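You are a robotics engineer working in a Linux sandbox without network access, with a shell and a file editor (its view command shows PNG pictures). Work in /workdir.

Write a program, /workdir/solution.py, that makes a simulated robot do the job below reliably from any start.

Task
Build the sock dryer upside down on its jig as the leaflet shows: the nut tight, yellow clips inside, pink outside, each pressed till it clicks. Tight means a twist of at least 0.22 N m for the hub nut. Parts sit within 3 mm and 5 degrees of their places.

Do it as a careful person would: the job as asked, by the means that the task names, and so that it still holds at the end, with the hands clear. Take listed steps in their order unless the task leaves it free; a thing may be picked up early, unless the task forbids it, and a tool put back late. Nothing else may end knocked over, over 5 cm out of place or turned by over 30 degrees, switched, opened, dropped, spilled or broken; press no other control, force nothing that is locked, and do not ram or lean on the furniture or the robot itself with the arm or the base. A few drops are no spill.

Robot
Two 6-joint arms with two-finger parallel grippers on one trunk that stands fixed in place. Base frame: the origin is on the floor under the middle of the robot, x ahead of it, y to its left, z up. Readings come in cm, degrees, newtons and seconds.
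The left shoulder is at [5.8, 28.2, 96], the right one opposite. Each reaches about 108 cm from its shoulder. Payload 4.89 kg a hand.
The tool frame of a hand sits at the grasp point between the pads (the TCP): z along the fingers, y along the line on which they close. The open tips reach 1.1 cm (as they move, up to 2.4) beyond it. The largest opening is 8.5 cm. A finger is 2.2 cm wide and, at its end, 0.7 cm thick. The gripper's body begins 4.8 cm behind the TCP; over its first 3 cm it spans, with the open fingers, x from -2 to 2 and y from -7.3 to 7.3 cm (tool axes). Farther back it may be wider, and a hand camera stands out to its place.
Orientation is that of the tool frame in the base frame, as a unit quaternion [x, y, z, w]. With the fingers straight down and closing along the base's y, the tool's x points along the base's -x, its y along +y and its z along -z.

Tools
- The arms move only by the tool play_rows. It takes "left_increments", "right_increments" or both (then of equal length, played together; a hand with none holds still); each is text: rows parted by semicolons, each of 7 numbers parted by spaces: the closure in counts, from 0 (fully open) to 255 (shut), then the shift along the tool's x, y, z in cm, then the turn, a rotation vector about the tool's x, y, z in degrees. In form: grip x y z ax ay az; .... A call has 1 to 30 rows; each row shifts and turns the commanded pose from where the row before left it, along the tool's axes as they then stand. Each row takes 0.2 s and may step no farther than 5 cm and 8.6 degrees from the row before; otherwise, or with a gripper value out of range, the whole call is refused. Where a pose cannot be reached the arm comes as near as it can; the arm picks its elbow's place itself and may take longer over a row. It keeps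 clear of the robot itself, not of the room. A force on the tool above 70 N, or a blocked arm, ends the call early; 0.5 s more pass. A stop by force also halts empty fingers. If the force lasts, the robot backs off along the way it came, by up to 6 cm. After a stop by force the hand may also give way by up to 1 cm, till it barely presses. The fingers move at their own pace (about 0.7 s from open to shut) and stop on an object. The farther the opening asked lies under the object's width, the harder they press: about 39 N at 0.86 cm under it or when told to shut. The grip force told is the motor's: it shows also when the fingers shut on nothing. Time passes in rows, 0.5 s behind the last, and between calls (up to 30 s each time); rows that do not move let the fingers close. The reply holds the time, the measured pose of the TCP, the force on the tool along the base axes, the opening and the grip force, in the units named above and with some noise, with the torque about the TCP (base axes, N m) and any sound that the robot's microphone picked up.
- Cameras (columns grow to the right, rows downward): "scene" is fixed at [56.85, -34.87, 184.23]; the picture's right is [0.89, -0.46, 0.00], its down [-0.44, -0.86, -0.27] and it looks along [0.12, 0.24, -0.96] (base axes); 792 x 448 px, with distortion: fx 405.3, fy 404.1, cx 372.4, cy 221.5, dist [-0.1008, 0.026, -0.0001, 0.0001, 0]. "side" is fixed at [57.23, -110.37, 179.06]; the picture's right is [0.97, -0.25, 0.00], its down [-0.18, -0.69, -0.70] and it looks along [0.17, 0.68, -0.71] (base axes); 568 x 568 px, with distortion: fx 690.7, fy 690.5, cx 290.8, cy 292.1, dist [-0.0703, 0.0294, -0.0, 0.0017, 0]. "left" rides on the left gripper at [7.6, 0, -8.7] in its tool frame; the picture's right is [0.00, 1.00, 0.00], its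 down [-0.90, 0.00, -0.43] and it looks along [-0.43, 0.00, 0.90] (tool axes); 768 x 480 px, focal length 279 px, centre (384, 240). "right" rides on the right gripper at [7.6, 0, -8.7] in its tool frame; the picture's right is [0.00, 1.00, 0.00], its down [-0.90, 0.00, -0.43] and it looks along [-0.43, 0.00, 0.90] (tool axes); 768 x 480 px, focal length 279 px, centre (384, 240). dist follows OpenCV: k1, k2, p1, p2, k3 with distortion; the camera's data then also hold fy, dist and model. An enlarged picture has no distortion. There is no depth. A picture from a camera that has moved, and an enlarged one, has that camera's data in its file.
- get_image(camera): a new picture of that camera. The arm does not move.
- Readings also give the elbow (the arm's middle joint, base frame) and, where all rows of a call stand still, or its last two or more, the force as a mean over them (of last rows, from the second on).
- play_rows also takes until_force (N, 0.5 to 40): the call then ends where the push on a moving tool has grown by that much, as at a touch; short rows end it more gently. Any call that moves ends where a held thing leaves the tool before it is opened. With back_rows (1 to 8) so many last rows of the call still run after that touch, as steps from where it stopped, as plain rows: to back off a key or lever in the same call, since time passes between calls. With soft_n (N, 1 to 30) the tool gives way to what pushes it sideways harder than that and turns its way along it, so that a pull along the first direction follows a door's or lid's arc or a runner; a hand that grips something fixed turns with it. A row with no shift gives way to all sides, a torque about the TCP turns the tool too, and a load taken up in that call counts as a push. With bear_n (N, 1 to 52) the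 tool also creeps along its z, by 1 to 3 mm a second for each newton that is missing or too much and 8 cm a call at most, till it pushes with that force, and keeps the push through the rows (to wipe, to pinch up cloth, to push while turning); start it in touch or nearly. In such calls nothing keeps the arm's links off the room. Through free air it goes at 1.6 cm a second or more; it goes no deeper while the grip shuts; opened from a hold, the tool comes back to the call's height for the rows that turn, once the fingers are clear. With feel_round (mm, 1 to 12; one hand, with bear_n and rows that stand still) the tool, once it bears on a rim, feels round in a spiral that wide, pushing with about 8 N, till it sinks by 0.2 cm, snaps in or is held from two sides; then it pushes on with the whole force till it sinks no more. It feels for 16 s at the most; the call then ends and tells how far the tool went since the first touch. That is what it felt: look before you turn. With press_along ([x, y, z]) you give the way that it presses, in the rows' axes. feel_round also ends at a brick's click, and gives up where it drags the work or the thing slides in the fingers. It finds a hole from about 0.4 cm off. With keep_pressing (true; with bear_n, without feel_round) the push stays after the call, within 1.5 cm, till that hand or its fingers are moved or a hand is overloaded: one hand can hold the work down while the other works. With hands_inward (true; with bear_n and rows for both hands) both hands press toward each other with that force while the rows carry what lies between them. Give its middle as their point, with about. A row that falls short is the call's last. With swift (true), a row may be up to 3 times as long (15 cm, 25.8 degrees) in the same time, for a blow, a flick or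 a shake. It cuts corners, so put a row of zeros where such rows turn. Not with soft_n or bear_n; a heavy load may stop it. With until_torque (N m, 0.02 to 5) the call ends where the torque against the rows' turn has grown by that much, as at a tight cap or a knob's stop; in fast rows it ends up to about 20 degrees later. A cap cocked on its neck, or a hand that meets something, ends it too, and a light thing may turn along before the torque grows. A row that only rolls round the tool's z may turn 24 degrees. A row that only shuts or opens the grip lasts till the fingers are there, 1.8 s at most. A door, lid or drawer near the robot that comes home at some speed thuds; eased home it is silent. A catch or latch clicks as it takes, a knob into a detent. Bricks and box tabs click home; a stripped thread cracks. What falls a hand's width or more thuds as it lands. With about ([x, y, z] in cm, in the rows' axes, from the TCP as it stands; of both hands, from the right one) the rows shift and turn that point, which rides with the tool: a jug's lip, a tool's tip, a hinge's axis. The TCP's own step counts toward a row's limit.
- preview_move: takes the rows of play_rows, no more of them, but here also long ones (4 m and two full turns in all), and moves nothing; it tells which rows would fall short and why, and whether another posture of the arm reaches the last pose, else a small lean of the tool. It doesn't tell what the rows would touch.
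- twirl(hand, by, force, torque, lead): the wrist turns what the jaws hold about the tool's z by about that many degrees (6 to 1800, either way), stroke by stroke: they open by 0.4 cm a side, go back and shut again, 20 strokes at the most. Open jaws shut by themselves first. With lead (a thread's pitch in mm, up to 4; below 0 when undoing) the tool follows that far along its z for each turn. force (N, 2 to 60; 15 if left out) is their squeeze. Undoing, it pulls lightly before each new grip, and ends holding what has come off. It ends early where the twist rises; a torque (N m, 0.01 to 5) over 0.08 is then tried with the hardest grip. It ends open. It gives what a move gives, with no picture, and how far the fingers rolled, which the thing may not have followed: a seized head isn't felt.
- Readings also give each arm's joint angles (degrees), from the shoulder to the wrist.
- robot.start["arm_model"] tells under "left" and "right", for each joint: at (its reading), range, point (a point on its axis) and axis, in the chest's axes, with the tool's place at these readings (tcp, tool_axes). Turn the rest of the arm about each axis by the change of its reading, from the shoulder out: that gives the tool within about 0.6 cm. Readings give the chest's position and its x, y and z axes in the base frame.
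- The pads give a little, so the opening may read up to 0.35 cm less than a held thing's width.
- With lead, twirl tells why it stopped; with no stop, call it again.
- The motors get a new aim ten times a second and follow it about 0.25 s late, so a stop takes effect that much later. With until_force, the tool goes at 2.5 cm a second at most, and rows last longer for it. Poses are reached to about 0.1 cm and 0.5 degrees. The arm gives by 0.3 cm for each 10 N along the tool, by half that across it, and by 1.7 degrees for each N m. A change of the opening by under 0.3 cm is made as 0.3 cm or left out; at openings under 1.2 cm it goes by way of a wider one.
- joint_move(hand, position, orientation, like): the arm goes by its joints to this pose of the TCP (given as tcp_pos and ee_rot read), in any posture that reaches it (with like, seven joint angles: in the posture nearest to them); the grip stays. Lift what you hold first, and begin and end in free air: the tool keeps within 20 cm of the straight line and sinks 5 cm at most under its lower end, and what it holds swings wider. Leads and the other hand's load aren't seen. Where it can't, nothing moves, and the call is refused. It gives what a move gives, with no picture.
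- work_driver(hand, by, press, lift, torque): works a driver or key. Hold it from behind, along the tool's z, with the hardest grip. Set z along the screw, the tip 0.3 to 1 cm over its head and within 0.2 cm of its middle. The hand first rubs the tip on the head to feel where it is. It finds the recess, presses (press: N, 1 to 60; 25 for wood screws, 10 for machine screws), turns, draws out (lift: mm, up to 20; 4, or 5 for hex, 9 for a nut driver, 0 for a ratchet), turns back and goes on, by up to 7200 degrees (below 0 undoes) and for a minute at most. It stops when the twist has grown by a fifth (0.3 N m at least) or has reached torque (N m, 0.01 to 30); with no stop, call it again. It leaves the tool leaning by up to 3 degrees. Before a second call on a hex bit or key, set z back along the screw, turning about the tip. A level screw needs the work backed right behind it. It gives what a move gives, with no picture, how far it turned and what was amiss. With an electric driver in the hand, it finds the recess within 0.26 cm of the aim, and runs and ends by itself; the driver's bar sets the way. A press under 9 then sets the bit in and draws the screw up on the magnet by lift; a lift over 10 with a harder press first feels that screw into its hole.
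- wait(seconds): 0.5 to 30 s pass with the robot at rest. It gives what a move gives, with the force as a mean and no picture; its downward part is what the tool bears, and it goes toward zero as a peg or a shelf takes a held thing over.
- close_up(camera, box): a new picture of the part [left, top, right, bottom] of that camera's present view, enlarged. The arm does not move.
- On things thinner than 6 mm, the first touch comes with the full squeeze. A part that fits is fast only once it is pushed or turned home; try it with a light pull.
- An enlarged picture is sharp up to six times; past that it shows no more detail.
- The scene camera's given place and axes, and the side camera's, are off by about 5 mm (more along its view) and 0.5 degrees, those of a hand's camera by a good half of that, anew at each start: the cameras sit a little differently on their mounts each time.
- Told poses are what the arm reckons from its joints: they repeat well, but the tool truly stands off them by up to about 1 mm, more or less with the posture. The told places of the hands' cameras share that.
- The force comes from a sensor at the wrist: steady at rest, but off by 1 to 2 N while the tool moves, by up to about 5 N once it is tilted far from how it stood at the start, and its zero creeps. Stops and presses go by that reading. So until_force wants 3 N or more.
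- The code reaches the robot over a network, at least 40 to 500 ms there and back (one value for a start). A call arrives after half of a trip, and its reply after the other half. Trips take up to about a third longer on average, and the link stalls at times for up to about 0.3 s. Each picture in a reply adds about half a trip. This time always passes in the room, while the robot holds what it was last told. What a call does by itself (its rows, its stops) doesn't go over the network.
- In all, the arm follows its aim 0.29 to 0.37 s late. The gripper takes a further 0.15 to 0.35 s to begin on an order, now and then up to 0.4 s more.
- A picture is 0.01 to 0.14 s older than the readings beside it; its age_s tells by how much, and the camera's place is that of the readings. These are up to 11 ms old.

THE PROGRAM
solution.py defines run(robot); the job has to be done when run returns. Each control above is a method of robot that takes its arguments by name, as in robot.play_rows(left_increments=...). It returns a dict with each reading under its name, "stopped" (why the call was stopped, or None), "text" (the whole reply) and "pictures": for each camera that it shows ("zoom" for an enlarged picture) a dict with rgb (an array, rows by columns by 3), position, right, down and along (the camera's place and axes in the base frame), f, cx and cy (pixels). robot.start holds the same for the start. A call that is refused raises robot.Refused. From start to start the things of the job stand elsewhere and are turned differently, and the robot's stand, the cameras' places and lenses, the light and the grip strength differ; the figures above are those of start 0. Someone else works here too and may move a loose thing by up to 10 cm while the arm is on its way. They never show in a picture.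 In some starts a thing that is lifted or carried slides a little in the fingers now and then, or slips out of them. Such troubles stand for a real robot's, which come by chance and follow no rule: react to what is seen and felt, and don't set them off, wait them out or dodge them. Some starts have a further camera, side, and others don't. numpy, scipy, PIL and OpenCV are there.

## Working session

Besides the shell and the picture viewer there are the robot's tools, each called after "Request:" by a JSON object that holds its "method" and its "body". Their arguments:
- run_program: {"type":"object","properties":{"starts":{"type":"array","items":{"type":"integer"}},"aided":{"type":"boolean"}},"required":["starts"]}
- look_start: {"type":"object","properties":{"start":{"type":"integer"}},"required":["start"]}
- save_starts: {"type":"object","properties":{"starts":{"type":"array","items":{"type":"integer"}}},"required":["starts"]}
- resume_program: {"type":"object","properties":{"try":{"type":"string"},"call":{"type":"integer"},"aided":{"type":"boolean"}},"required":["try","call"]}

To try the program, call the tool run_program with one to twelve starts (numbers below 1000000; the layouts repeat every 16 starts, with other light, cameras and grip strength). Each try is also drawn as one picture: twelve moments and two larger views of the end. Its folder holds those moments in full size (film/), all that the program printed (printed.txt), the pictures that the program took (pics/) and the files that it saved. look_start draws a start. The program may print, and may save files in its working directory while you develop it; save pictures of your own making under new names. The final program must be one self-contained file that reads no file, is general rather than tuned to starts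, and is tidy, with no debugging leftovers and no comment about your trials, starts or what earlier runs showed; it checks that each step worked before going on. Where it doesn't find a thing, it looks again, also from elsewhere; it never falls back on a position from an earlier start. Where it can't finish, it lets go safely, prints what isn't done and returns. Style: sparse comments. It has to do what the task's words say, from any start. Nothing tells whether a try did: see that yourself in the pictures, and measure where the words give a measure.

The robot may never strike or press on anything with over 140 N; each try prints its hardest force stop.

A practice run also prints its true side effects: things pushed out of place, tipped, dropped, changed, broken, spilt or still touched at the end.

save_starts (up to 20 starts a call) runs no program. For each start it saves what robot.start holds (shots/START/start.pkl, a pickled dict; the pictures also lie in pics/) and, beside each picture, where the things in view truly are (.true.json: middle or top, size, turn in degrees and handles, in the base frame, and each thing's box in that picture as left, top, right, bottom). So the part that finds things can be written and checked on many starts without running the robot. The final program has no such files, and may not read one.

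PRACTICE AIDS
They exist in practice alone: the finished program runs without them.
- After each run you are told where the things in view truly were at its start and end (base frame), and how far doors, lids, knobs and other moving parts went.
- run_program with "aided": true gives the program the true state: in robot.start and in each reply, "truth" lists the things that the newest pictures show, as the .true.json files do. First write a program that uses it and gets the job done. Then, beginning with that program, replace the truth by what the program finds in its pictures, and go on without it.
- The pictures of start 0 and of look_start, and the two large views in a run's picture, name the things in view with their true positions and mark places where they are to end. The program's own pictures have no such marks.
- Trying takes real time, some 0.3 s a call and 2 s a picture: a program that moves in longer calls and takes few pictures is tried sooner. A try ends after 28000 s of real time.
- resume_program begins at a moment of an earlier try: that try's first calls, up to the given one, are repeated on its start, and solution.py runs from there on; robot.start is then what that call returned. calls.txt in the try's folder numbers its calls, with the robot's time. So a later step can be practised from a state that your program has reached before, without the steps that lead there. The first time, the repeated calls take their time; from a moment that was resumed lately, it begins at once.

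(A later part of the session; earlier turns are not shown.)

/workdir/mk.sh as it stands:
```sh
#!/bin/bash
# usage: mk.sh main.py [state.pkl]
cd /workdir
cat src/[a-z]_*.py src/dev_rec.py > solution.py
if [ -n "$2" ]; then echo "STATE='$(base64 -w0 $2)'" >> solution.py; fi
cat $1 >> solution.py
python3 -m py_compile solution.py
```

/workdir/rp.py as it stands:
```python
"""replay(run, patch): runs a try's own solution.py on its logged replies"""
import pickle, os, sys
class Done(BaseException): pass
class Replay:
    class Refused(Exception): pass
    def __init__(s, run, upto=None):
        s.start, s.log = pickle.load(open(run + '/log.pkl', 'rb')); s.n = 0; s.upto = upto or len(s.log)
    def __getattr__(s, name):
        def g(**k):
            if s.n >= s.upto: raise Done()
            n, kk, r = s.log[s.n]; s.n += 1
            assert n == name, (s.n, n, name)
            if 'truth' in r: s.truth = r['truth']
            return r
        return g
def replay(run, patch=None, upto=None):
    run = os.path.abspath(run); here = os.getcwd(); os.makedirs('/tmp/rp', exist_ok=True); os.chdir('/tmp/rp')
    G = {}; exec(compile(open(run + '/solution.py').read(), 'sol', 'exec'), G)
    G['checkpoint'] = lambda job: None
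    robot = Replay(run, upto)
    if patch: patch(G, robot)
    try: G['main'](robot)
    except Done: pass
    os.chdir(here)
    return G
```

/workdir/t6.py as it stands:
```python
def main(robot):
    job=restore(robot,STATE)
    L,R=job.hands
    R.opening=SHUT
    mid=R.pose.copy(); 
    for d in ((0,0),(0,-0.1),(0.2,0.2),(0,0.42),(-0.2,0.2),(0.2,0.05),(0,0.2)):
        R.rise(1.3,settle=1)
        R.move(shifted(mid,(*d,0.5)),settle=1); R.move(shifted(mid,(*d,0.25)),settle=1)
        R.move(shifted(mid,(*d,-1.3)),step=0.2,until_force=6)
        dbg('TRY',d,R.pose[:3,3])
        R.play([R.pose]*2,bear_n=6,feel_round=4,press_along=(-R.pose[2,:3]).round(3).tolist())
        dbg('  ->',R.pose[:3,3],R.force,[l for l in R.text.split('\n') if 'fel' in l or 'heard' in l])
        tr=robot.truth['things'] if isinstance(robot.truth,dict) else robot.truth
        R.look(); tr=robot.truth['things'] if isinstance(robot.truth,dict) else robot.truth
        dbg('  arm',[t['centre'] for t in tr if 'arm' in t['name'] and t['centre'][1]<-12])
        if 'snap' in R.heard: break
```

```bash
cd /workdir; cat src/f_look.py; cat src/e_world.py
```

```text
# ---------------------------------------------------------------- moving about and finding things

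class Lookout(World):
    def __init__(self, robot):
        super().__init__()
        self.robot = robot
        self.hands = [Hand(robot, "left"), Hand(robot, "right")]
        self.scene_shift, self.overview = np.eye(4), None
        self.empty_places, self.last_seen, self.puzzles = [], {}, 0

    def travel(self, hand, goal, margin=1.2):
        for _ in range(2):
            balls = hand_balls(max(hand.opening, hand.width))
            if hand.part:
                balls = np.vstack([balls, placed(hand.held, hand.part.balls())])
            stops = [goal] if self.jig is None else self.room(hand.part).route(hand.side, hand.pose, goal, balls, margin)
            if not hand.move(*stops, settle=1):
                raise Trouble(f"the {hand.side} hand was stopped on its way")
            if distance(hand.pose, goal) < 1 and np.linalg.norm(turn_between(hand.pose, goal)) < 3:
                return
        raise Trouble(f"the {hand.side} hand fell short")

    def park(self, hand):
        if not hand.is_at_rest():
            self.travel(hand, hand.rest, 2.5)

    def go(self, hand, goal):
        """Goes by a clear way, with the other hand at rest."""
        self.park(self.other(hand))
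        self.travel(hand, goal)

    def other(self, hand):
        return self.hands[hand is self.hands[0]]

    def nearest_hand(self, point):
        return self.hands[int(point[1] < 0)]

    def look_at(self, hand, point, size=None, turn=None):
        """Brings the hand's camera over a point, or with `turn` to a side of it, as far as the arm reaches."""
        yaw = np.degrees(np.arctan2(point[1] - hand.sign * SHOULDER_Y, point[0] - SHOULDER_X))
        room = self.room()
        for tilt, away in ((0, 15), (15, 15), (30, 15), (40, 20), (45, 28), (50, 38)):
            T = tool((0, 0, 0), yaw, tilt) @ flat(0, 0, 0, turn or 0)
            T = shifted(T, point - apply(T, (3.4 if turn is None else -1, 0, away)))
            if reaches(hand.side, T) and room.clearance(hand.side, T, hand_balls(hand.width)) > 2:
                self.go(hand, T)
                return hand.look(point, size)
        raise Trouble("no place to look from")

    def scene(self, at=None, size=None):
        """A picture from the scene camera; with `at`, enlarged to about `size` cm around that point."""
        for hand in self.hands:
            self.park(hand)
        if at is None:
            self.overview = view = View(self.robot.get_image(camera="scene")["pictures"]["scene"])
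        else:
            corners = self.overview.project(at + np.array(rings((size / 2, 0))))
            box = np.clip([corners.min(0), corners.max(0)], 0, self.overview.size).astype(int)
            view = View(self.robot.close_up(camera="scene", box=box.ravel().tolist())["pictures"]["zoom"])
        view.camera = self.scene_shift @ view.told
        return view

    def find_fixtures(self):
        view = self.scene()
        jigs = search_jig(view)
        if not jigs:
            raise Trouble("the jig isn't in sight")
        seen, _ = fit_pose([view], JIG_EDGES, jigs[0], reaches=COARSE)
        self.jig = seen
        fits = [fit_pose([view], LEAFLET_EDGES, place, reaches=(2, 1, 0.6, 0.3)) for place in search_leaflet(view)
                if distance(place, self.jig) < 55]
        leaflet, fit = max(fits, key=lambda entry: entry[1].share(), default=(None, None))
        self.leaflet = leaflet if fit and fit.share() > 0.55 else None
        for hand in self.hands:
            self.calibrate(hand)
        self.jig = self.hands[0].jig
        self.scene_shift = self.jig @ inv(seen)
        if self.leaflet is not None:
            self.leaflet = self.scene_shift @ self.leaflet
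        view.camera = self.scene_shift @ view.told
        fits = [fit_pose([view], tagged(BLOCK_EDGES, OUTLINE), place, reaches=COARSE) for place in search_blocks(view)
                if distance(place, self.jig) > PLATE_HALF]
        self.blocks = [place for place, fit in fits if fit.share() > 0.4]
        dbg("fixtures", self.jig[:3, 3], self.leaflet is not None and (self.leaflet[:2, 3], yaw_of(self.leaflet)), [(b[:2, 3], yaw_of(b)) for b in self.blocks])
        self.list_parts(view)

    def calibrate(self, hand):
        """Finds how the hand's camera sits, and where the jig is for this hand, from four sides."""
        hub, views = self.jig[:3, 3], []
        over = hub + (-3, 4 * hand.sign, 16)
        for T in (tool(over, 100 * hand.sign), tool(over), tool(over, -100 * hand.sign),
                  tool(hub + (3, -2 * hand.sign, 13), -25 * hand.sign, 25)):
            self.go(hand, within_reach(hand.side, T))
            views.append(hand.look())
        items = [(view, JIG_EDGES, lambda x, view=view: inv(view.told @ pose(x[:3], x[3:6])) @ self.jig @ flat(x[6], x[7], 0, x[8]))
                 for view in views]
        fit = Fit(items, np.zeros(9), [0.4] * 6 + [2, 2, 3], (2.5, 1.2, 0.6, 0.3, 0.15, 0.08))
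        dbg("calib", fit.x, fit.share(), fit.share(OUTLINE), fit.share(SLOT), fit.share(PIN))
        if fit.share() < 0.5:
            raise Trouble("the jig doesn't look as it should")
        hand.correction = pose(fit.x[:3], fit.x[3:6])
        hand.jig = self.jig @ flat(fit.x[6], fit.x[7], 0, fit.x[8])

    def on_leaflet(self, view, point):
        if self.leaflet is None:
            return False
        board = inv(self.leaflet @ pose(turn=(0, LEAFLET_LEAN, 0)))
        eye, at = apply(board, [view.camera[:3, 3], point])
        _, y, z = eye + (at - eye) * eye[0] / (eye[0] - at[0])
        return at[0] > 0 and abs(y) < LEAFLET_HALF and 0 < z < LEAFLET_LENGTH

    def list_parts(self, view):
        """Adds what lies loose and isn't listed, the likeliest first."""
        found = []
        for score, place in search_arms(view):
            place, fit = fit_pose([view], ARM_EDGES, place, reaches=COARSE[1:])
            found.append((score + fit.share(OUTLINE, END), Part("arm", place)))
        for score, place in search_nuts(view)[:12]:
            place, fit = fit_pose([view], NUT_EDGES, place, reaches=COARSE[:3])
            found.append((2 * fit.share(), Part("nut", place)))
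        for place in self.holes():
            found += [(1 + clip_shows(view, place, kind).mean(), Part(kind, place)) for kind in SOCKET_AT]
        for score, part in sorted(found, key=lambda entry: -entry[0]):
            taken = [other.middle() for other in self.parts if other.kind == part.kind] + self.empty_places
            if score > 1.3 and len(self.of_kind(part.kind)) < COUNT[part.kind] and not self.on_leaflet(view, part.middle()) \
                    and all(np.linalg.norm((point - part.middle())[:2]) > 1.5 for point in taken):
                self.parts.append(part)
                dbg("  listed", part.kind, part.middle(), yaw_of(part.pose), score) if part.kind in ("arm", "nut") else 0

    def hide_parts(self, view, kinds, but=None, margin=0.2):
        for part in self.parts:
            place = next((hand.pose @ hand.held for hand in self.hands if hand.part is part), part.pose)
            corners = apply(place, part.corners(margin))
            if part.kind in kinds and part is not but and apply(inv(view.camera), corners)[:, 2].min() > 2:
                view.hide(corners)
        return view

    def lose(self, part):
        self.parts = [other for other in self.parts if other is not part]
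        self.last_seen[part.kind] = part.middle()
        return Trouble(f"the {NAME[part.kind]} isn't where it was")

    def locate(self, part):
        """Looks at a loose arm or nut from close by."""
        view = self.look_at(self.nearest_hand(part.middle()), part.middle(), 24)
        region = dict(middle=part.middle(), half=(14, 14))
        if part.kind == "arm":
            guesses = [place @ flat(ARM_MIDDLE, 0, 0, turn) @ flat(-ARM_MIDDLE, 0, 0)
                       for _, place in search_arms(view, **region) for turn in (0, 180)]
        else:
            guesses = [place for _, place in search_nuts(view, **region)]
        fits = [fit_pose([view], part_edges(part.kind), place, reaches=COARSE[1:] + (0.08,)) for place in guesses
                if np.linalg.norm(Part(part.kind, place).middle() - part.middle()) < 2.5]
        place, fit = max(fits, key=lambda entry: entry[1].share(), default=(None, None))
        dbg("locate", part.kind, [(p[:2, 3], round(yaw_of(p)), [round(f.share(t), 2) for t in (OUTLINE, END, HOLE, BORE)]) for p, f in fits])
        if not fit or fit.share() < 0.5 or part.kind == "arm" and is_wrong_side_up([view], place):
            self.empty_places.append(part.middle())
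            raise self.lose(part)
        part.pose = place

    def inspect(self, kind, spot):
        """Looks from three sides for a part that may lie anyhow."""
        hand = self.nearest_hand(spot)
        views = [self.hide_parts(self.look_at(hand, spot, 20, turn + (0, 35, -35)[self.puzzles % 3]), {kind, *SOCKET_AT})
                 for turn in (-115, 0, 115)]
        place, fit = fit_fallen(views, kind, spot)
        dbg("inspect", kind, spot, fit and (place[:3], fit.share(), len(fit.good), truth_of(self.robot, kind, place)))
        if not fit or fit.share() < (0.37 if kind in SOCKET_AT else 0.5):
            self.puzzles += 1
            return False
        if kind == "arm" and is_wrong_side_up(views, place):
            place = place @ pose((0, 0, ARM_TOP), (180, 0, 0))
        part = Part(kind, place)
        part.fallen = True
        part.settle()
        dbg("settled", part.pose[:3, 3] - place[:3, 3], truth_of(self.robot, kind, part.pose))
        self.parts.append(part)
        return True

    def find_again(self, kind):
        """Looks for a missing part where it was last, then in the scene picture, then all over the table."""
        last = self.last_seen.pop(kind, None)
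        places = [] if last is None else [np.array([*last[:2], TABLE])]
        tried = []
        for place in places + [None] + [apply(self.jig, (x, y, 0)) for y in (0, 28, -28, 50, -50) for x in (-10, 12)]:
            view = self.scene() if place is None else self.look_at(self.nearest_hand(place), place)
            spots = search_spots(self.hide_parts(view, {kind}, margin=0.7), kind)
            spots = [spot for spot in spots if not self.on_leaflet(view, spot) and spot[0] < self.jig[0, 3] + 32]
            dbg("spots", kind, place, spots)
            for spot in spots[:3]:
                if all(np.linalg.norm(spot - other) > 3 for other in tried):
                    tried.append(spot)
                    if self.inspect(kind, spot):
                        return
        raise Trouble(f"no {NAME[kind]} in sight")

    def measure(self, hand, part, reaches=FINE):
        """Makes sure of a resting part from where the hand is."""
        view = hand.look(part.middle(), 14 if part.kind == "arm" else 9)
        if part.fallen:
            self.hide_parts(view, {part.kind, *SOCKET_AT}, but=part)
        standing = part.kind in SOCKET_AT and lean_of(part.pose) < 12
        spread = (0.3, 0.3, 0.02, 1, 1, 4) if standing else (0.1, 0.1, 0.02, 0.05, 0.05, 3) if part.fallen else LEVEL
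        place, fit = fit_pose([view], part_edges(part.kind, PEG if standing else None), part.pose, spread, reaches,
                              pose(part.middle()))
        dbg("measure", part.kind, fit.x, fit.share(), len(fit.good), truth_of(self.robot, part.kind, place))
        if fit.share() < (0.3 if part.fallen else 0.42):
            raise self.lose(part)
        part.pose = place

    def measure_held(self, hand, views):
        """Finds how the part sits in the fingers. Returns whether it has slid down or swung in them."""
        kind, before = hand.part.kind, hand.pose @ hand.held
        contact = hand.contact()
        spread = {"arm": (0.4, 0.08, 0.1, 1.5, 3, 1), "nut": (0.3, 0.3, 0.05, 1, 1, 0.05)}.get(kind, (0.1, 0.06, 0.08, 0.4, 2, 0.5))
        place, fit = fit_pose(views, part_edges(kind), before, spread, frame=contact)
        dbg("held", kind, fit.x, fit.share(), len(fit.good), truth_of(self.robot, kind, place))
        has_slid = False
        if fit.share() < 0.88:
            guesses = [contact @ pose((0, 0, -slide), (0, swing, 0)) @ inv(contact) @ before
                       for swing in range(-12, 13, 4) for slide in (0.15, 0.45, 0.75)]
            spread = (0.3, 0.15, 0.3, 1.5, 4, 1.5) if kind == "arm" else (0.03, 0.06, 0.3, 0.4, 4, 0.5)
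            slid = best_fit(views, kind, guesses, spread, lambda guess: contact, (FINE, FINE[2:]))
            dbg("slid", slid[1].share(), len(slid[1].good), (inv(contact) @ slid[0] @ inv(before) @ contact)[:3, 3], turn_between(contact, slid[0] @ inv(before) @ contact), truth_of(self.robot, kind, slid[0]))
            has_slid = rating(kind, *slid) > rating(kind, place, fit) + 5 + 0.15 * len(fit.good)
            if has_slid:
                dbg("SLID")
                place, fit = slid
        if fit.share() < 0.45:
            raise Trouble(f"the {NAME[kind]} isn't in the hand as it should be")
        hand.held = inv(hand.pose) @ place
        return has_slid

    def measure_jig(self, hand, views):
        edges = JIG_EDGES if len(self.built("arm")) < 6 else tagged(JIG_EDGES, OUTLINE)
        jig, fit = fit_pose(views, edges, hand.jig, (0.2, 0.2, 0.02, 0.05, 0.05, 0.3))
        dbg("jig", fit.x, [round(fit.share(t), 2) for t in (OUTLINE, RIB, SLOT, PIN)])
        return jig

    def measure_hole(self, hand, views, place):
        """Finds a socket by its arm, or a hole by its block."""
        bases = [(np.linalg.norm(arm.middle() - place[:3, 3]), arm.pose, arm) for arm in self.built("arm").values()]
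        _, base, arm = min(bases + [(distance(block, place), block, None) for block in self.blocks], key=lambda entry: entry[0])
        edges, spread = (ARM_EDGES, (0.12, 0.12, 0.02, 0.05, 0.05, 2)) if arm else (BLOCK_EDGES, LEVEL)
        guess = hand.jig @ inv(self.jig) @ base
        found, fit = fit_pose(views, edges, guess, spread, (0.8,) + FINE)
        dbg("base", fit.x, [round(fit.share(t), 2) for t in (OUTLINE, END, BORE)], len(fit.good))
        if fit.share() < 0.3:
            return place
        if arm:
            arm.pose = self.jig @ inv(hand.jig) @ found
        return found @ inv(guess) @ place

    def measure_dryer(self):
        """Looks at the whole dryer from above. Returns how far each arm is turned off its slot."""
        view = self.hide_parts(self.scene(self.jig[:3, 3], 36), SOCKET_AT)
        jig, _ = fit_pose([view], tagged(JIG_EDGES, OUTLINE), self.jig, (0.3, 0.3, 0.3, 0.05, 0.05, 0.3))
        view.camera = self.jig @ inv(jig) @ view.camera
        local = inv(view.camera) @ self.jig

        def hub(x):
            return flat(x[0], x[1], 0, x[2])

        def arm(x, k):
            return self.seats("arm", hub(x), SPOKES[k])[0] @ flat(0, 0, 0, x[3 + k])

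        sides = tagged(ARM_EDGES[ARM_EDGES[:, 0] > 2.2], OUTLINE, END)
        items = [(view, HOOK_EDGES, lambda x: local @ hub(x)),
                 (view, NUT_EDGES, lambda x: local @ self.seats("nut", hub(x), 0)[0])]
        items += [(view, sides, lambda x, k=k: local @ arm(x, k)) for k in range(6)]
        spread = [0.2, 0.2, 2] + [3] * 6
        fits = [Fit(items, [0] * 3 + [swing] * 6, spread, (0.8,) + FINE) for swing in (-4, 0, 4)]
        swings = [max(fits, key=lambda fit: fit.good[fit.owners == 2 + k].sum()).x[3 + k] for k in range(6)]
        fit = Fit(items, [0] * 3 + swings, spread, FINE)
        dbg("dryer", fit.x, np.array([fit.good[fit.owners == k].mean() for k in range(8)]), (inv(self.jig) @ jig)[:3, 3])
        if fit.share() < 0.4:
            raise Trouble("the dryer doesn't look as it should")
        for k, spoke in enumerate(SPOKES):
            self.built("arm")[spoke].pose = self.jig @ arm(fit.x, k)
        for kind in SOCKET_AT:
            for spoke, clip in self.built(kind).items():
                clip.pose = self.seats(kind, self.jig, spoke)[0]
                if clip_shows(view, clip.pose, kind).max() < 0.3:
                    raise self.lose(clip)
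        return dict(zip(SPOKES, fit.x[3:]))


# ---------------------------------------------------------------- what lies where, and plans

class World:
    def __init__(self):
        self.jig = self.leaflet = None
        self.blocks, self.parts = [], []

    def of_kind(self, kind):
        return [part for part in self.parts if part.kind == kind]

    def loose(self, kind):
        return [part for part in self.parts if part.kind == kind and part.spoke is None]

    def built(self, kind):
        return {part.spoke: part for part in self.parts if part.kind == kind and part.spoke is not None}

    def room(self, without=None):
        """The table counts as a little lower than it is, as fingertips must come close to it."""
        boxes = [slab(self.jig, (60, 120), -0.85),
                 slab(self.jig, (0, 0), HUB_TOP, HUB_RADIUS), slab(self.jig, (0, 0), STUD_TOP, STUD_RADIUS),
                 slab(self.jig @ flat(6.7, 0, 0), (0.4, 1.2), 1.9), slab(self.jig @ flat(6, 0, 0), (2.5, HOOK_WIRE), 1.5)]
        boxes += [slab(self.jig @ flat(HOOK_MIDDLE, 0, 0, yaw) @ flat(HOOK_RADIUS, 0, 0), (HOOK_WIRE, 0.8), 1.5)
                  for yaw in range(-160, 100, 32)]
        for spoke in SPOKES[:3]:
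            boxes += [slab(self.jig @ flat(0, 0, 0, spoke - 30), (PLATE_HALF, PLATE_HALF / np.sqrt(3)), PLATE_TOP),
                      slab(self.jig @ flat(0, 0, 0, spoke), (16.2, 0.68), RIB_TOP)]
        boxes += [slab(block, BLOCK_HALF, BLOCK_TOP) for block in self.blocks]
        if self.leaflet is not None:
            boxes += [box(self.leaflet @ pose(turn=(0, LEAFLET_LEAN, 0)), (4, 0, LEAFLET_LENGTH / 2),
                          (4, LEAFLET_HALF, LEAFLET_LENGTH / 2 + 0.5), 0.6)]
        return Room(boxes + [piece for part in self.parts if part is not without for piece in part.boxes()])

    def seats(self, kind, jig, spoke):
        """The poses in which a part is in its place."""
        if kind == "arm":
            return [jig @ flat(0, 0, 0, spoke) @ flat(PIN_CIRCLE, 0, RIB_TOP)]
        if kind == "nut":
            return [jig @ flat(0, 0, RIB_TOP + ARM_TOP, yaw) for yaw in range(0, 360, 30)]
        arm = jig @ inv(self.jig) @ self.built("arm")[spoke].pose
        return [arm @ flat(SOCKET_AT[kind], 0, COLLAR_TOP - PEG_LENGTH, yaw) for yaw in (0, 180)]

    def meetings(self, part, sign):
        """Poses in which a hand can hold out an arm so that the other hand gets it a quarter turn nearer to upright."""
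        places = [self.jig @ pose((-8, 0, 7), (-45 * sign, 0, 0)) @ flat(0, 0, -0.7, yaw) @ part.resting() for yaw in (0, 180)]
        return [place for place in places if place[:3, 2] @ (0, -sign, 1) > -0.7]

    def holes(self):
        return [block @ flat(x, y, BLOCK_TOP - PEG_LENGTH) for block in self.blocks for x, y in BLOCK_HOLES]

    def free_holes(self, part):
        """Holes and sockets in which a clip can stand for a new grip."""
        places = [hole @ flat(0, 0, 0, yaw) for hole in self.holes() for yaw in range(0, 360, 45 if part.fallen else 180)]
        if not part.fallen:
            places += [seat for spoke in self.built("arm") for seat in self.seats(part.kind, self.jig, spoke)]
        room = self.room(without=part)
        return [place for place in places if room.gap(placed(place, part.balls()[1:]) + (0, 0, 0.8, 0)) > 0.5]

    def free_table(self, part, resting):
        """Places on the table where a part can be put down with room round it."""
        room, found = self.room(without=part), []
        for x in np.arange(-14, 8, 3.5):
            for y in np.arange(-49, 50, 3.5):
                for yaw in range(0, 360, 90):
                    place = self.jig @ flat(x, y, 0, yaw) @ resting
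                    balls = placed(place, part.balls())
                    if apply(inv(self.jig), balls[:, :3])[:, 0].min() > -18 and room.gap(balls + (0, 0, 2.1, 2.0)) > 0.4:
                        found.append(place)
        return found


def awkwardness(room, side, T, kind):
    """The cost of gripping or letting go at a tool pose; endless where that can't be done."""
    if T[2, 2] > -0.45 or not reaches(side, T) or not reaches(side, raised(T, HOVER[kind]), 0.3):
        return np.inf
    if apply(T, fingertips(kind))[:, 2].min() < TABLE + 0.05:
        return np.inf
    gap = room.clearance(side, T, hand_balls(OPENING[kind]))
    return np.inf if gap < 0.15 else 6 * max(0.0, 0.7 - gap) + max(0.0, 1.5 - gap) / 2


def goal_costs(room, side, kind, grip, goals):
    """What each of the goals (pairs of a pose and a spoke, or None for a stand) costs with a grip."""
    for place, spoke in goals:
        yield awkwardness(room, side, place @ grip, kind) if spoke is None or firm(kind, grip) else np.inf


def best_goal(room, side, part, grip, goals):
    costs = [cost + distance(place @ grip, part.pose @ grip) / 15
             for cost, (place, _) in zip(goal_costs(room, side, part.kind, grip, goals), goals)]
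    return (min(costs), goals[int(np.argmin(costs))]) if goals else (np.inf, None)


def best_grip(room, side, part, goals, limit=np.inf):
    """The cost, the grip and the goal for moving a part in one go."""
    best = (limit, None, None)
    for cost, grip in GRIPS[part.kind]:
        if cost >= best[0] or cost >= 5 and part.kind in SOCKET_AT and not part.fallen:
            break
        cost += awkwardness(room, side, part.pose @ grip, part.kind)
        if cost < best[0]:
            more, goal = best_goal(room, side, part, grip, goals)
            if cost + more < best[0]:
                best = (cost + more, grip, goal)
    return best


def stepping_stones(room, part, places, goals):
    """Those of the places from which a hand can take a part on to one of its goals, which are given by side."""
    usable = [(side, grip) for side in goals for cost, grip in GRIPS[part.kind] if (cost <= 3 or part.kind in SOCKET_AT)
              and any(more < 4.5 for more in goal_costs(room, side, part.kind, grip, goals[side]))]
    found = []
    for place in sorted(places, key=lambda place: distance(place, part.pose)):
        if len(found) < 40 and any(awkwardness(room, side, place @ grip, part.kind) < 4.5 for side, grip in usable):
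            found.append((place, None))
    return found
```

```bash
cd /workdir; sed -i "s/    R.opening=SHUT/    R.opening=SHUT; R.heard=''/" t6.py; ./mk.sh t6.py runs/030_start47/state_487.pkl
```

```text
(no output)
```

Request:
{"method": "resume_program", "body": {"try": "030_start47", "call": 500, "aided": true}}

```text
start 47: the program ran to its end; ended at 1088 s after 43 calls; force stops 0; side effects: dryer pink4 is still touched; picture: runs/033_start47/film.png
truly, at the start (base frame, cm): dryer arm middle [70.2, 8.7, 74.7], turned -131.0 degrees; dryer arm middle [70.4, -30.0, 74.7], turned -71.0 degrees; dryer arm middle [73.7, 35.4, 74.7], turned 13.0 degrees; dryer arm middle [100.7, -27.2, 74.7], turned 89.0 degrees; dryer arm middle [77.0, 24.2, 74.7], turned -85.0 degrees; dryer arm middle [71.6, -47.0, 74.7], turned 21.0 degrees; hub nut middle [84.1, 45.5, 75.2], turned -4.0 degrees; yellow sock clip middle [85.0, 33.0, 78.0], turned -90.0 degrees; yellow sock clip middle [85.0, 27.5, 78.0], turned -90.0 degrees; yellow sock clip middle [85.0, 22.0, 78.0], turned -90.0 degrees; yellow sock clip middle [90.6, 33.0, 78.0], turned -90.0 degrees; yellow sock clip middle [90.6, 27.5, 78.0], turned -90.0 degrees; yellow sock clip middle [90.6, 22.0, 78.0], turned -90.0 degrees; pink sock clip middle [85.0, -30.0, 78.0], turned -90.0 degrees; pink sock clip middle [85.0, -35.5, 78.0], turned -90.0 degrees; pink sock clip middle [85.0, -41.0, 78.0], turned -90.0 degrees
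truly, at the end (base frame, cm): dryer arm middle [75.6, 0.3, 76.3], turned 151.0 degrees; dryer arm middle [75.7, -8.5, 76.3], turned -149.0 degrees; dryer arm middle [90.9, 0.4, 76.3], turned 30.0 degrees; dryer arm middle [83.2, 4.8, 76.3], turned 90.0 degrees; dryer arm middle [90.9, -8.4, 76.3], turned -30.0 degrees; dryer arm middle [83.5, -12.8, 76.3], turned -89.0 degrees; hub nut middle [83.3, -4.0, 78.0], turned 77.0 degrees; yellow sock clip middle [75.4, 0.5, 79.4], turned -30.0 degrees; yellow sock clip middle [83.2, 5.1, 79.4], turned -89.0 degrees; yellow sock clip middle [91.2, -8.6, 79.4], turned 150.0 degrees; yellow sock clip middle [75.5, -8.6, 79.4], turned 31.0 degrees; yellow sock clip middle [83.5, -13.1, 79.4], turned 91.0 degrees; yellow sock clip middle [91.2, 0.5, 79.4], turned -149.0 degrees; pink sock clip middle [96.1, -11.3, 79.4], turned 150.0 degrees; pink sock clip middle [83.2, 10.7, 79.4], turned -90.0 degrees; pink sock clip middle [85.0, -41.0, 78.0], turned -90.0 degrees
```

```bash
cd /workdir; grep -E "TRY|->|feel_round|arm \[" runs/033_start47/log.txt | cut -c1-420
```

```text
TRY (0, 0) [ 83.54 -18.87  82.69]
   #6 play_ r t 1020.2 [83.47, -18.83, 81.93] F [0.1, 1.4, 2.6] M [-0.12, 0.05, 0.0] w 1.19 35.5 {'bear_n': 6, 'feel_round': 4, 'press_along': [0.162, 0.005, 0.987]} ['the right tool went since the first touch: [-0.07, 0.04, -0.77]', 'stopped in row 2 (right hand): it sank and bears again, or is held from two sides; the commanded pose is now the measured one']
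  -> [ 83.47 -18.83  81.93] [0.1 1.4 2.6] []
  arm [[83.4, -12.9, 76.3]]
TRY (0, -0.1) [ 83.55 -19.01  82.77]
   #12 play_ r t 1030.3 [83.48, -18.82, 81.93] F [0.6, 1.0, 2.1] M [-0.09, 0.1, -0.02] w 1.19 35.8 {'bear_n': 6, 'feel_round': 4, 'press_along': [0.165, 0.005, 0.986]} ['the right tool went since the first touch: [-0.08, 0.2, -0.86]', 'stopped in row 2 (right hand): it sank and bears again, or is held from two sides; the commanded pose is now the measured one']
  -> [ 83.48 -18.82  81.93] [0.6 1.  2.1] []
  arm [[83.4, -12.9, 76.3]]
TRY (0.2, 0.2) [ 83.78 -18.65  82.77]
   #18 play_ r t 1040.3 [83.64, -18.83, 81.93] F [0.0, 0.9, 2.6] M [-0.11, 0.06, -0.01] w 1.19 35.5 {'bear_n': 6, 'feel_round': 4, 'press_along': [0.172, -0.002, 0.985]} ['the right tool went since the first touch: [-0.15, -0.2, -0.86]', 'stopped in row 2 (right hand): it sank and bears again, or is held from two sides; the commanded pose is now the measured one']
  -> [ 83.64 -18.83  81.93] [0.  0.9 2.6] []
  arm [[83.5, -12.9, 76.3]]
TRY (0, 0.42) [ 83.57 -18.47  82.77]
   #24 play_ r t 1051.4 [83.73, -18.73, 81.91] F [0.6, 0.8, 1.9] M [-0.08, 0.12, -0.03] w 1.19 36.2 {'bear_n': 6, 'feel_round': 4, 'press_along': [0.169, -0.002, 0.986]} ['the right tool went since the first touch: [0.16, -0.29, -0.87]', 'stopped in row 2 (right hand): it sank and bears again, or is held from two sides; the commanded pose is now the measured one']
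  -> [ 83.73 -18.73  81.91] [0.6 0.8 1.9] []
  arm [[83.6, -12.9, 76.3]]
TRY (-0.2, 0.2) [ 83.33 -18.62  82.79]
   #30 play_ r t 1070.7 [83.76, -18.77, 81.9] F [0.3, 0.5, 2.6] M [-0.01, 0.07, -0.01] w 1.19 36.0 {'bear_n': 6, 'feel_round': 4, 'press_along': [0.165, 0.005, 0.986]} ['the right tool went since the first touch: [0.43, -0.17, -0.87]', 'stopped in row 2 (right hand): it sank and bears again, or is held from two sides; the commanded pose is now the measured one']
  -> [ 83.76 -18.77  81.9 ] [0.3 0.5 2.6] []
  arm [[83.6, -12.9, 76.3]]
TRY (0.2, 0.05) [ 83.7  -18.77  82.6 ]
   #36 play_ r t 1079.1 [83.71, -18.81, 81.92] F [0.1, 0.7, 2.4] M [-0.02, 0.09, -0.02] w 1.19 35.8 {'bear_n': 6, 'feel_round': 4, 'press_along': [0.166, -0.005, 0.986]} ['the right tool went since the first touch: [-0.03, -0.01, -0.7]', 'stopped in row 2 (right hand): it sank and bears again, or is held from two sides; the commanded pose is now the measured one']
  -> [ 83.71 -18.81  81.92] [0.1 0.7 2.4] []
  arm [[83.6, -12.9, 76.3]]
TRY (0, 0.2) [ 83.54 -18.65  82.77]
   #42 play_ r t 1087.7 [83.59, -18.66, 81.9] F [0.3, 0.5, 2.1] M [-0.05, 0.11, -0.02] w 1.19 35.4 {'bear_n': 6, 'feel_round': 4, 'press_along': [0.17, 0.003, 0.985]} ['the right tool went since the first touch: [-0.02, 0.0, -0.8]', 'stopped in row 2 (right hand): it sank and bears again, or is held from two sides; the commanded pose is now the measured one']
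  -> [ 83.59 -18.66  81.9 ] [0.3 0.5 2.1] []
  arm [[83.5, -12.8, 76.3]]
```

```bash
cd /workdir; cat /tmp/f.py; for d in runs/030_start4*; do echo $d; grep -E "^(plan|stir|off|seated)" $d/log.txt | awk '{ if ($1=="plan") printf "\n%s: ", $2; else if ($1=="stir") printf "s%s ", $2 }' | tr '\n' '|'; echo; done
```

```text
import sys; sys.path.insert(0,'/workdir')
from rp import replay
import numpy as np, io, contextlib, pickle
rows=[]
def patch(G,robot):
    li=G['Job'].lower_into
    def f(self,hand,seat,rim):
        n0=robot.n; r=li(self,hand,seat,rim)
        if hand.part.kind!='arm':
            x=hand.pose[:3,0]*(1,1,0); x/=np.linalg.norm(x); y=np.cross((0,0,-1),x)
            o=self.offset(hand,seat); p=hand.push(); eq=o[:2]+p[:2]/G['STIFFNESS'][:2]
            first=np.array(robot.log[n0+2][2][hand.side+'_wrist_force'])-hand.free_force
            tilt=np.degrees(np.arcsin(hand.pose[2,0]))
            rows.append((hand.side[0],hand.part.kind[0],robot.n-n0-3,tilt,eq@x[:2],eq@y[:2],o[2],first@x,first@y,first[2]))
        return r
    G['Job'].lower_into=f
with contextlib.redirect_stdout(io.StringIO()): replay(sys.argv[1],patch)
pickle.dump(rows,open('/tmp/ins_'+sys.argv[1].split('/')[-1]+'.pkl','wb'))
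runs/030_start43
|arm: |arm: s0.07 |arm: s0.07 s0.13 |arm: |arm: s0.07 |arm: |nut: |yellow: |yellow: |yellow: |yellow: s0.07 |yellow: s0.07 |yellow: |pink: s0.07 |pink: s0.07 |pink: s0.07 s0.13 |pink: s0.07 |pink: |pink: s0.07 s0.13 s0.2 
runs/030_start44
|arm: s0.07 |arm: |arm: |arm: s0.07 s0.13 |arm: |arm: s0.07 s0.13 |nut: |nut: |yellow: |yellow: s0.07 s0.13 s0.2 |yellow: |yellow: s0.07 |yellow: s0.07 s0.13 |yellow: s0.07 |pink: s0.07 |pink: s0.07 |pink: s0.07 s0.13 |pink: s0.07 |pink: s0.07 |pink: 
runs/030_start45
|arm: s0.07 s0.13 s0.2 |arm: s0.07 s0.13 |arm: |arm: s0.07 |arm: |arm: s0.07 |nut: |yellow: |yellow: |yellow: s0.07 s0.13 |yellow: s0.07 |yellow: |yellow: s0.07 |pink: s0.07 |pink: s0.07 s0.13 |pink: s0.07 s0.13 s0.2 |pink: s0.07 |pink: s0.07 |pink: s0.07 s0.13 
runs/030_start46
|arm: |arm: |arm: s0.07 |arm: |arm: s0.07 s0.13 |arm: |nut: |nut: |yellow: |yellow: |yellow: |yellow: |yellow: |yellow: s0.07 |pink: s0.07 |pink: |pink: |pink: s0.07 |pink: s0.07 |pink: s0.07 s0.13 s0.2 s0.3 
runs/030_start47
|arm: s0.07 s0.13 |arm: s0.07 |arm: s0.07 s0.13 |arm: s0.07 s0.13 s0.2 |arm: |arm: |arm: |nut: |yellow: s0.07 |yellow: |yellow: s0.07 |yellow: |yellow: |yellow: |pink: |pink: s0.07 s0.13 s0.2 s0.3 |pink: s0.07 |pink: s0.07 s0.13 s0.2 s0.3 s0.07 s0.13 s0.2 s0.3 s0.07 s0.13 s0.2 s0.3 |pink: s0.07 s0.13 s0.2 s0.3 s0.07 s0.13 s0.2 s0.3 s0.07 s0.13 s0.2 s0.3 |pink: s0.07 s0.13 s0.2 s0.3 s0.07 s0.13 s0.2 s0.3 s0.07 s0.13 s0.2 s0.3 |pink: |pink: s0.07 |pink: s0.07 
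```

```bash
cd /workdir; cat src/a_core.py src/b_parts.py
```

```text
"""Builds the sock dryer on its jig: six arms, the hub nut, the yellow clips, the pink clips.

Lengths are in cm and angles in degrees. A pose is a 4x4 matrix in the base frame.
"""
import copy

import cv2
import numpy as np
from scipy import ndimage
from scipy.spatial import ConvexHull
from scipy.spatial.transform import Rotation

UP = np.array([0.0, 0.0, 1.0])


# ---------------------------------------------------------------- poses

def rot(vector):
    return cv2.Rodrigues(np.radians(np.asarray(vector, float)))[0]


def pose(position=(0, 0, 0), turn=(0, 0, 0)):
    T = np.eye(4)
    T[:3, :3] = rot(turn) if np.ndim(turn) == 1 else turn
    T[:3, 3] = position
    return T


def flat(x, y, z, yaw=0.0):
    return pose((x, y, z), (0, 0, yaw))


def inv(T):
    return pose(-T[:3, :3].T @ T[:3, 3], T[:3, :3].T)


def apply(T, points):
    return np.asarray(points, float) @ T[:3, :3].T + T[:3, 3]


def shifted(T, step):
    return pose(T[:3, 3] + step, T[:3, :3])


def raised(T, height):
    return shifted(T, height * UP)


def turn_between(A, B):
    """Rotation vector from A to B in A's axes."""
    return Rotation.from_matrix(A[:3, :3].T @ B[:3, :3]).as_rotvec(degrees=True)


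def distance(A, B):
    return float(np.linalg.norm(A[:3, 3] - B[:3, 3]))


def yaw_of(T):
    return float(np.degrees(np.arctan2(T[1, 0], T[0, 0])))


def lean_of(T):
    return float(np.degrees(np.arccos(np.clip(T[2, 2], -1, 1))))


def wrap(angle):
    return (angle + 180.0) % 360.0 - 180.0


def heading(yaw):
    return np.array([np.cos(np.radians(yaw)), np.sin(np.radians(yaw)), 0.0])


def tool(position, yaw=0.0, tilt=0.0, roll=0.0):
    """Fingers down, the camera looking along yaw; tilt swings the fingertips that way."""
    turn = rot((0, 0, yaw)) @ rot((roll, 0, 0)) @ rot((0, -tilt, 0)) @ np.diag([-1.0, 1.0, -1.0])
    return pose(position, turn)


# ---------------------------------------------------------------- pictures

class View:
    """A picture with its camera; `told` is the camera's pose as the robot gives it."""

    def __init__(self, picture, correction=None):
        self.rgb = np.asarray(picture["rgb"], np.float32)
        self.smooth = cv2.GaussianBlur(self.rgb, (0, 0), 0.8)
        axes = np.array([picture["right"], picture["down"], picture["along"]], float).T
        self.told = pose(picture["position"], Rotation.from_matrix(axes).as_matrix())
        self.camera = self.told if correction is None else self.told @ correction
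        self.focal = np.array([picture["f"], picture.get("fy", picture["f"])], float)
        self.centre = np.array([picture["cx"], picture["cy"]], float) - 0.5
        self.dist = picture.get("dist")
        self.size = np.array(self.rgb.shape[1::-1])
        self.hidden = np.zeros(self.rgb.shape[:2], np.uint8)

    def pixels(self, local):
        """Pixels of points given in the camera's frame."""
        xy = local[..., :2] / np.maximum(local[..., 2:], 0.5)
        if self.dist is not None:
            k1, k2, p1, p2, k3 = self.dist
            x, y = xy[..., 0], xy[..., 1]
            r2 = np.minimum(x * x + y * y, 2.0)
            gain = 1 + r2 * (k1 + r2 * (k2 + r2 * k3))
            xy = np.stack([x * gain + 2 * p1 * x * y + p2 * (r2 + 2 * x * x),
                           y * gain + p1 * (r2 + 2 * y * y) + 2 * p2 * x * y], -1)
        return xy * self.focal + self.centre

    def project(self, points):
        return self.pixels(apply(inv(self.camera), points))

    def hide(self, corners):
        """Leaves out what a convex body with these corners covers."""
        cv2.fillConvexPoly(self.hidden, cv2.convexHull(self.project(corners).astype(np.int32)), 1)

    def without_shadows(self):
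        view = copy.copy(self)
        view.smooth = 110 * self.smooth / (self.smooth.mean(2, keepdims=True) + 20)
        return view

    def shows(self, uv, margin=0):
        cell = np.clip(uv, margin, self.size - 1 - margin)
        return np.all(cell == uv, -1) & (self.hidden[cell[..., 1].astype(int), cell[..., 0].astype(int)] == 0)

    def sample(self, uv):
        grid = np.asarray(uv, np.float32)
        rows = grid.reshape(-1, grid.shape[-2], 2)
        values = cv2.remap(self.smooth, rows[..., 0], rows[..., 1], cv2.INTER_LINEAR,
                           borderMode=cv2.BORDER_REPLICATE)
        return values.reshape(grid.shape[:-1] + (3,))


# Colour weights that fall across an edge, from a part's face outward.
LIGHT = (0.33, 0.34, 0.33)
TEAL = (-1.0, 0.5, 0.5)
WOOD = (1.0, 0.0, -1.0)
WHITE = (-0.5, 0.0, 1.0)
YELLOW = (0.25, 0.25, -1.0)
PINK = (0.45, -1.0, 0.35)


class Edges:
    """Sample points along a part's edges, in the part's frame.

    A point counts where the face `front` looks toward the camera and the face `back` away.
    """

    def __init__(self):
        self.rows = []

    def line(self, a, b, outward, colour, front=None, back=None, spacing=0.25, tag=0):
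        a, b = np.array(a, float), np.array(b, float)
        length = np.linalg.norm(b - a)
        count = max(2, int(length / spacing + 0.37))
        for share in (np.arange(count) + 0.5) / count:
            self.point(a + share * (b - a), (b - a) / length, outward, colour, front, back, tag)

    def point(self, at, tangent, outward, colour, front=None, back=None, tag=0):
        faces = [np.zeros(3) if face is None else face for face in (front, back)]
        self.rows.append(np.concatenate([at, tangent, outward, colour, *faces, [tag]]))

    def circle(self, centre, radius, colour, sign=1, count=24, tag=0):
        for angle in np.arange(count) * 360.0 / count:
            out = heading(angle)
            self.point(centre + radius * out, heading(angle + 90), sign * out, colour, tag=tag)

    def wall(self, a, b, out, depth, colour, spacing=0.25, tag=0):
        """The rim a-b of a top face and the foot of the wall below it."""
        a, b, out = np.array(a, float), np.array(b, float), np.array(out, float)
        self.line(a, b, out, colour, back=out, spacing=spacing, tag=tag)
        self.line(a, b, out, LIGHT, front=out, spacing=spacing, tag=tag)
        if depth:
            self.line(a - depth * UP, b - depth * UP, out, colour, front=out, spacing=2 * spacing, tag=tag)

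    def table(self):
        return np.array(self.rows)


def tagged(edges, *tags):
    return edges[np.isin(edges[:, 18], tags)]


def find_edges(view, local, edges, reach):
    """Searches across each edge point, `local` being the part's pose in the camera's frame.

    Returns the rows of the points in view, the pixels found, the normals and the contrasts.
    """
    turn = local[:3, :3]
    points = apply(local, edges[:, 0:3])
    uv = view.pixels(points)
    front = np.sum(edges[:, 12:15] @ turn.T * points, 1)
    back = np.sum(edges[:, 15:18] @ turn.T * points, 1)
    rows = np.flatnonzero(view.shows(uv, 4) & (front <= 0) & (back >= 0) & (points[:, 2] > 2))
    if not len(rows):
        return rows, np.zeros((0, 2)), np.zeros((0, 2)), np.zeros(0)
    edges, points, uv = edges[rows], points[rows], uv[rows]
    along = view.pixels(points + 0.01 * edges[:, 3:6] @ turn.T) - uv
    along /= np.linalg.norm(along, axis=1, keepdims=True) + 1e-9
    normal = along[:, ::-1] * [1, -1]
    out = view.pixels(points + 0.01 * edges[:, 6:9] @ turn.T) - uv
    normal *= np.where(np.sum(normal * out, 1) < 0, -1, 1)[:, None]

    scale = view.focal[0] / np.median(points[:, 2])
    span = float(np.clip(reach * scale, 2.0, 70.0))
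    offsets = np.arange(-np.ceil(span) - 2, np.ceil(span) + 2.25, 0.5)
    line = uv[:, None] + offsets[None, :, None] * normal[:, None]
    spread = np.clip(0.04 * scale, 0.7, 3.0)
    colours = sum(view.sample(line + k * spread * along[:, None]) for k in (-2, -1, 0, 1, 2)) / 5
    profile = np.einsum("nkc,nc->nk", colours, edges[:, 9:12])
    fall = profile[:, :-4] - profile[:, 4:]
    offsets = offsets[2:-2]
    peak = (fall[:, 1:-1] >= fall[:, :-2]) & (fall[:, 1:-1] > fall[:, 2:])
    best = np.argmax(peak * fall[:, 1:-1] * np.exp(-0.7 * (offsets[1:-1] / span) ** 2), 1) + 1
    index = np.arange(len(rows))
    low, top, high = fall[index, best - 1], fall[index, best], fall[index, best + 1]
    fine = np.clip(0.25 * (high - low) / np.maximum(2 * top - low - high, 1e-6), -0.5, 0.5)
    found = uv + (offsets[best] + fine)[:, None] * normal
    return rows, found, normal, top * peak[index, best - 1]


class Fit:
    """Fits parameters to edges. Each item is (view, edges, x -> the part's pose in that camera)."""

    def __init__(self, items, start, spread, reaches=(0.5, 0.25, 0.12, 0.06)):
        start, spread = np.array(start, float), np.array(spread, float)
        self.items, self.x = items, start.copy()
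        for reach in reaches:
            self.match(reach)
            for step in range(5):
                errors = self.errors(self.x)
                slopes = np.stack([(self.errors(self.x + 1e-3 * unit) - errors) / 1e-3
                                   for unit in np.eye(len(start))], 1)
                limit = np.maximum(0.6, self.scales * reach * 0.6 ** (step + 1))
                weights = self.weights / (1 + (errors / limit) ** 2) ** 2 / np.maximum(limit, 1.0) ** 2
                normal = slopes.T @ (slopes * weights[:, None]) + np.diag(spread ** -2.0)
                pull = slopes.T @ (weights * errors) + (self.x - start) / spread ** 2
                self.x = self.x - np.linalg.solve(normal, pull)
        self.residuals = self.errors(self.x)
        self.good = (self.weights > 0) & (np.abs(self.residuals) < np.maximum(0.8, 0.025 * self.scales))
        self.sigma = np.sqrt(np.diag(np.linalg.inv(normal)))

    def match(self, reach):
        self.matches, weights, scales, tags, owners = [], [], [], [], []
        for number, (view, edges, place) in enumerate(self.items):
            local = place(self.x)
            rows, found, normal, contrast = find_edges(view, local, edges, reach)
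            self.matches.append((edges[rows, :3], found, normal))
            weights.append(np.clip(contrast / 12.0, 0, 1) ** 2 * (contrast > 2.5))
            scales.append(view.focal[0] / apply(local, edges[rows, :3])[:, 2])
            tags.append(edges[rows, 18])
            owners.append(np.full(len(rows), number))
        self.weights, self.scales = np.concatenate(weights), np.concatenate(scales)
        self.tags, self.owners = np.concatenate(tags), np.concatenate(owners)

    def errors(self, x):
        return np.concatenate([np.sum((view.pixels(apply(place(x), points)) - found) * normal, 1)
                               for (view, _, place), (points, found, normal) in zip(self.items, self.matches)])

    def share(self, *tags):
        """The share of the points in view (with one of these tags) that lie on an edge."""
        chosen = np.isin(self.tags, tags) if tags else np.ones(len(self.tags), bool)
        return float(self.good[chosen].mean()) if chosen.sum() >= 4 else 0.0


class Solid:
    """A part of one colour, made of convex pieces, for fitting its outline from any side."""

    def __init__(self, *pieces, spacing=0.15):
        self.planes, rows = [], []
        for number, corners in enumerate(pieces):
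            hull = ConvexHull(corners)
            self.planes.append(hull.equations)
            for face, neighbours in enumerate(hull.neighbors):
                for corner, other in enumerate(neighbours):
                    front, back = hull.equations[face, :3], hull.equations[other, :3]
                    if front @ back < 0.9999:
                        edges = Edges()
                        a, b = hull.points[np.delete(hull.simplices[face], corner)]
                        edges.line(a, b, front + back, (0, 0, 0), front, back, spacing, tag=number)
                        rows += edges.rows
        self.table = np.array(rows)

    def outline(self, local, colour):
        """The edge points on the outline, `local` being the part's pose in the camera's frame."""
        eye = inv(local)[:3, 3]
        rays = self.table[:, :3] - eye
        keep = (np.sum(self.table[:, 12:15] * rays, 1) < 0) & (np.sum(self.table[:, 15:18] * rays, 1) > 0)
        table, rays = self.table[keep], rays[keep]
        keep = np.ones(len(table), bool)
        for number, planes in enumerate(self.planes):
            slope = rays @ planes[:, :3].T
            cross = (-0.01 - planes[:, :3] @ eye - planes[:, 3]) / np.where(slope == 0, 1e-9, slope)
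            covered = np.where(slope < 0, cross, -np.inf).max(1) < np.where(slope >= 0, cross, np.inf).min(1)
            keep &= ~covered | (table[:, 18] == number)
        table = table[keep]
        table[:, 9:12], table[:, 12:18] = colour, 0
        return table


def rings(*levels, count=12):
    """Corners of a round piece from (radius, height) pairs."""
    return [radius * heading(360.0 * (k + 0.5) / count) + height * UP for radius, height in levels for k in range(count)]


# ---------------------------------------------------------------- the parts

TABLE = 74.0

# Jig: origin on the table under the hub's stud, x toward the middle of a side of its plate.
PLATE_HALF, PLATE_TOP, RIB_TOP = 15.4, 0.8, 1.6
HUB_RADIUS, HUB_TOP, STUD_RADIUS, STUD_TOP = 3.6, 2.72, 0.8, 4.07
PIN_CIRCLE = 2.3
SPOKES = (30, 90, 150, -150, -90, -30)
HOOK_MIDDLE, HOOK_RADIUS, HOOK_WIRE, HOOK_HEIGHT = 11.25, 2.33, 0.3, 1.22

# Arm: origin under its pin hole, x toward the sockets.
ARM_START, ARM_END, ARM_HALF, ARM_TOP, COLLAR_TOP = -0.75, 13.75, 0.7, 1.2, 1.4
ARM_MIDDLE = (ARM_START + ARM_END) / 2
SOCKET_AT = {"yellow": 6.85, "pink": 12.5}

# Nut: origin under its middle.
NUT_RADIUS, NUT_FLANGE, KNOB_RADIUS, NUT_TOP = 3.3, 0.4, 1.8, 2.4

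# Clip: origin at the peg's tip, z toward the jaws, y across its flat faces.
CLIP_HALF, PEG_LENGTH, CLIP_TOP = 0.59, 1.0, 6.8
CLIP_OUTLINE = ((1.0, 1.82), (0.53, 5.5), (0.28, CLIP_TOP))
LEVER_INSIDE = ((-0.05, CLIP_TOP), (-0.05, 4.4), (0.77, 1.79))

# Block that holds the clips: origin on the table under its middle, x along it.
BLOCK_HALF, BLOCK_TOP = (7.5, 4.5), 1.6
BLOCK_HOLES = [(x, y) for x in (-5.5, 0.0, 5.5) for y in (-2.8, 2.8)]

# Leaflet: origin at the middle of its foot, x toward its back.
LEAFLET_HALF, LEAFLET_LENGTH, LEAFLET_LEAN = 21.15, 30.3, 30.0

COUNT = {"arm": 6, "nut": 1, "yellow": 6, "pink": 6}
NAME = {"arm": "arm", "nut": "hub nut", "yellow": "yellow clip", "pink": "pink clip"}
COLOUR = {"arm": "teal", "yellow": "yellow", "pink": "pink"}
OUTLINE, SLOT, RIB, PIN, END, HOLE, BORE = range(1, 8)
PEG = 0


def jig_edges():
    edges = Edges()
    for spoke in SPOKES:
        out, side = heading(spoke - 30), heading(spoke + 60)
        middle = PLATE_HALF * out + PLATE_TOP * UP
        edges.wall(middle - 7.3 * side, middle + 7.3 * side, out, 0, WOOD, spacing=0.6, tag=OUTLINE)
        out, side = heading(spoke), heading(spoke + 90)
        for sign in (1, -1):
            slot, rib = 0.8 * sign * side + HUB_TOP * UP, 0.68 * sign * side + RIB_TOP * UP
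            edges.line(slot + 1.6 * out, slot + 3.3 * out, -sign * side, LIGHT, spacing=0.15, tag=SLOT)
            edges.line(rib + 5 * out, rib + 14 * out, sign * side, LIGHT, spacing=0.8, tag=RIB)
        edges.circle(PIN_CIRCLE * out + 2.64 * UP, 0.3, LIGHT, count=8, tag=PIN)
    edges.circle(3.97 * UP, STUD_RADIUS, LIGHT, count=16, tag=PIN)
    return edges.table()


def hook_edges():
    edges = Edges()
    for start, end, y in ((4.6, 8.1, 0), (HOOK_MIDDLE - 0.5, HOOK_MIDDLE + 0.5, HOOK_RADIUS),
                          (HOOK_MIDDLE - 0.5, HOOK_MIDDLE + 0.5, -HOOK_RADIUS)):
        for sign in (1, -1):
            edges.line((start, y + sign * HOOK_WIRE, HOOK_HEIGHT), (end, y + sign * HOOK_WIRE, HOOK_HEIGHT),
                       (0, sign, 0), WHITE, spacing=0.15, tag=RIB)
    return edges.table()


def arm_edges():
    edges = Edges()
    for sign in (1, -1):
        side = np.array([0, sign * ARM_HALF, ARM_TOP])
        edges.wall(side + (ARM_START + 0.1, 0, 0), side + (ARM_END - 0.1, 0, 0), (0, sign, 0), ARM_TOP, TEAL, tag=OUTLINE)
    for x, sign in ((ARM_START, -1), (ARM_END, 1)):
        edges.wall((x, -0.6, ARM_TOP), (x, 0.6, ARM_TOP), (sign, 0, 0), ARM_TOP, TEAL, spacing=0.1, tag=END)
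    edges.circle(ARM_TOP * UP, 0.325, LIGHT, sign=-1, count=20, tag=HOLE)
    for x in SOCKET_AT.values():
        edges.circle(np.array([x, 0, 1.3]), 0.31, LIGHT, sign=-1, count=20, tag=BORE)
    return edges.table()


def nut_edges():
    edges = Edges()
    corners = rings((NUT_RADIUS, NUT_FLANGE), count=32)
    for k, corner in enumerate(corners):
        edges.wall(corners[k - 1], corner, heading(k * 360 / 32), NUT_FLANGE, LIGHT, spacing=0.3, tag=OUTLINE)
    return edges.table()


def block_edges():
    edges = Edges()
    x, y = BLOCK_HALF
    for sign in (1, -1):
        edges.wall((-x, sign * y, BLOCK_TOP), (x, sign * y, BLOCK_TOP), (0, sign, 0), BLOCK_TOP, WOOD, 0.5, OUTLINE)
        edges.wall((sign * x, -y, BLOCK_TOP), (sign * x, y, BLOCK_TOP), (sign, 0, 0), BLOCK_TOP, WOOD, 0.5, OUTLINE)
    for hole in BLOCK_HOLES:
        edges.circle(np.array([*hole, BLOCK_TOP]), 0.345, LIGHT, sign=-1, count=20, tag=BORE)
    return edges.table()


def leaflet_edges():
    edges = Edges()
    slope = rot((0, LEAFLET_LEAN, 0)) @ UP
    edges.line((0, -LEAFLET_HALF, 0), (0, LEAFLET_HALF, 0), -slope, LIGHT, spacing=1.0, tag=OUTLINE)
    for sign in (1, -1):
        corner = np.array([0, sign * LEAFLET_HALF, 0])
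        edges.line(corner, corner + LEAFLET_LENGTH * slope, (0, sign, 0), LIGHT, spacing=1.0, tag=END)
    return edges.table()


JIG_EDGES, HOOK_EDGES, ARM_EDGES, NUT_EDGES = jig_edges(), hook_edges(), arm_edges(), nut_edges()
BLOCK_EDGES, LEAFLET_EDGES = block_edges(), leaflet_edges()
ARM_SOLID = Solid([(x, y, z) for x in (ARM_START, ARM_END) for y in (-ARM_HALF, ARM_HALF) for z in (0, ARM_TOP)],
                  *(np.add(rings((0.65, ARM_TOP), (0.65, COLLAR_TOP)), (x, 0, 0)) for x in SOCKET_AT.values()))
CLIP_SOLID = Solid(rings((0.21, 0), (0.285, 0.08), (0.285, 1.1)), rings((0.64, PEG_LENGTH), (0.64, 1.35)),
                   rings((0.25, 1.25), (0.25, 4)),
                   *([(i * x, k * CLIP_HALF, z) for x, z in CLIP_OUTLINE + LEVER_INSIDE for k in (1, -1)] for i in (1, -1)))
```

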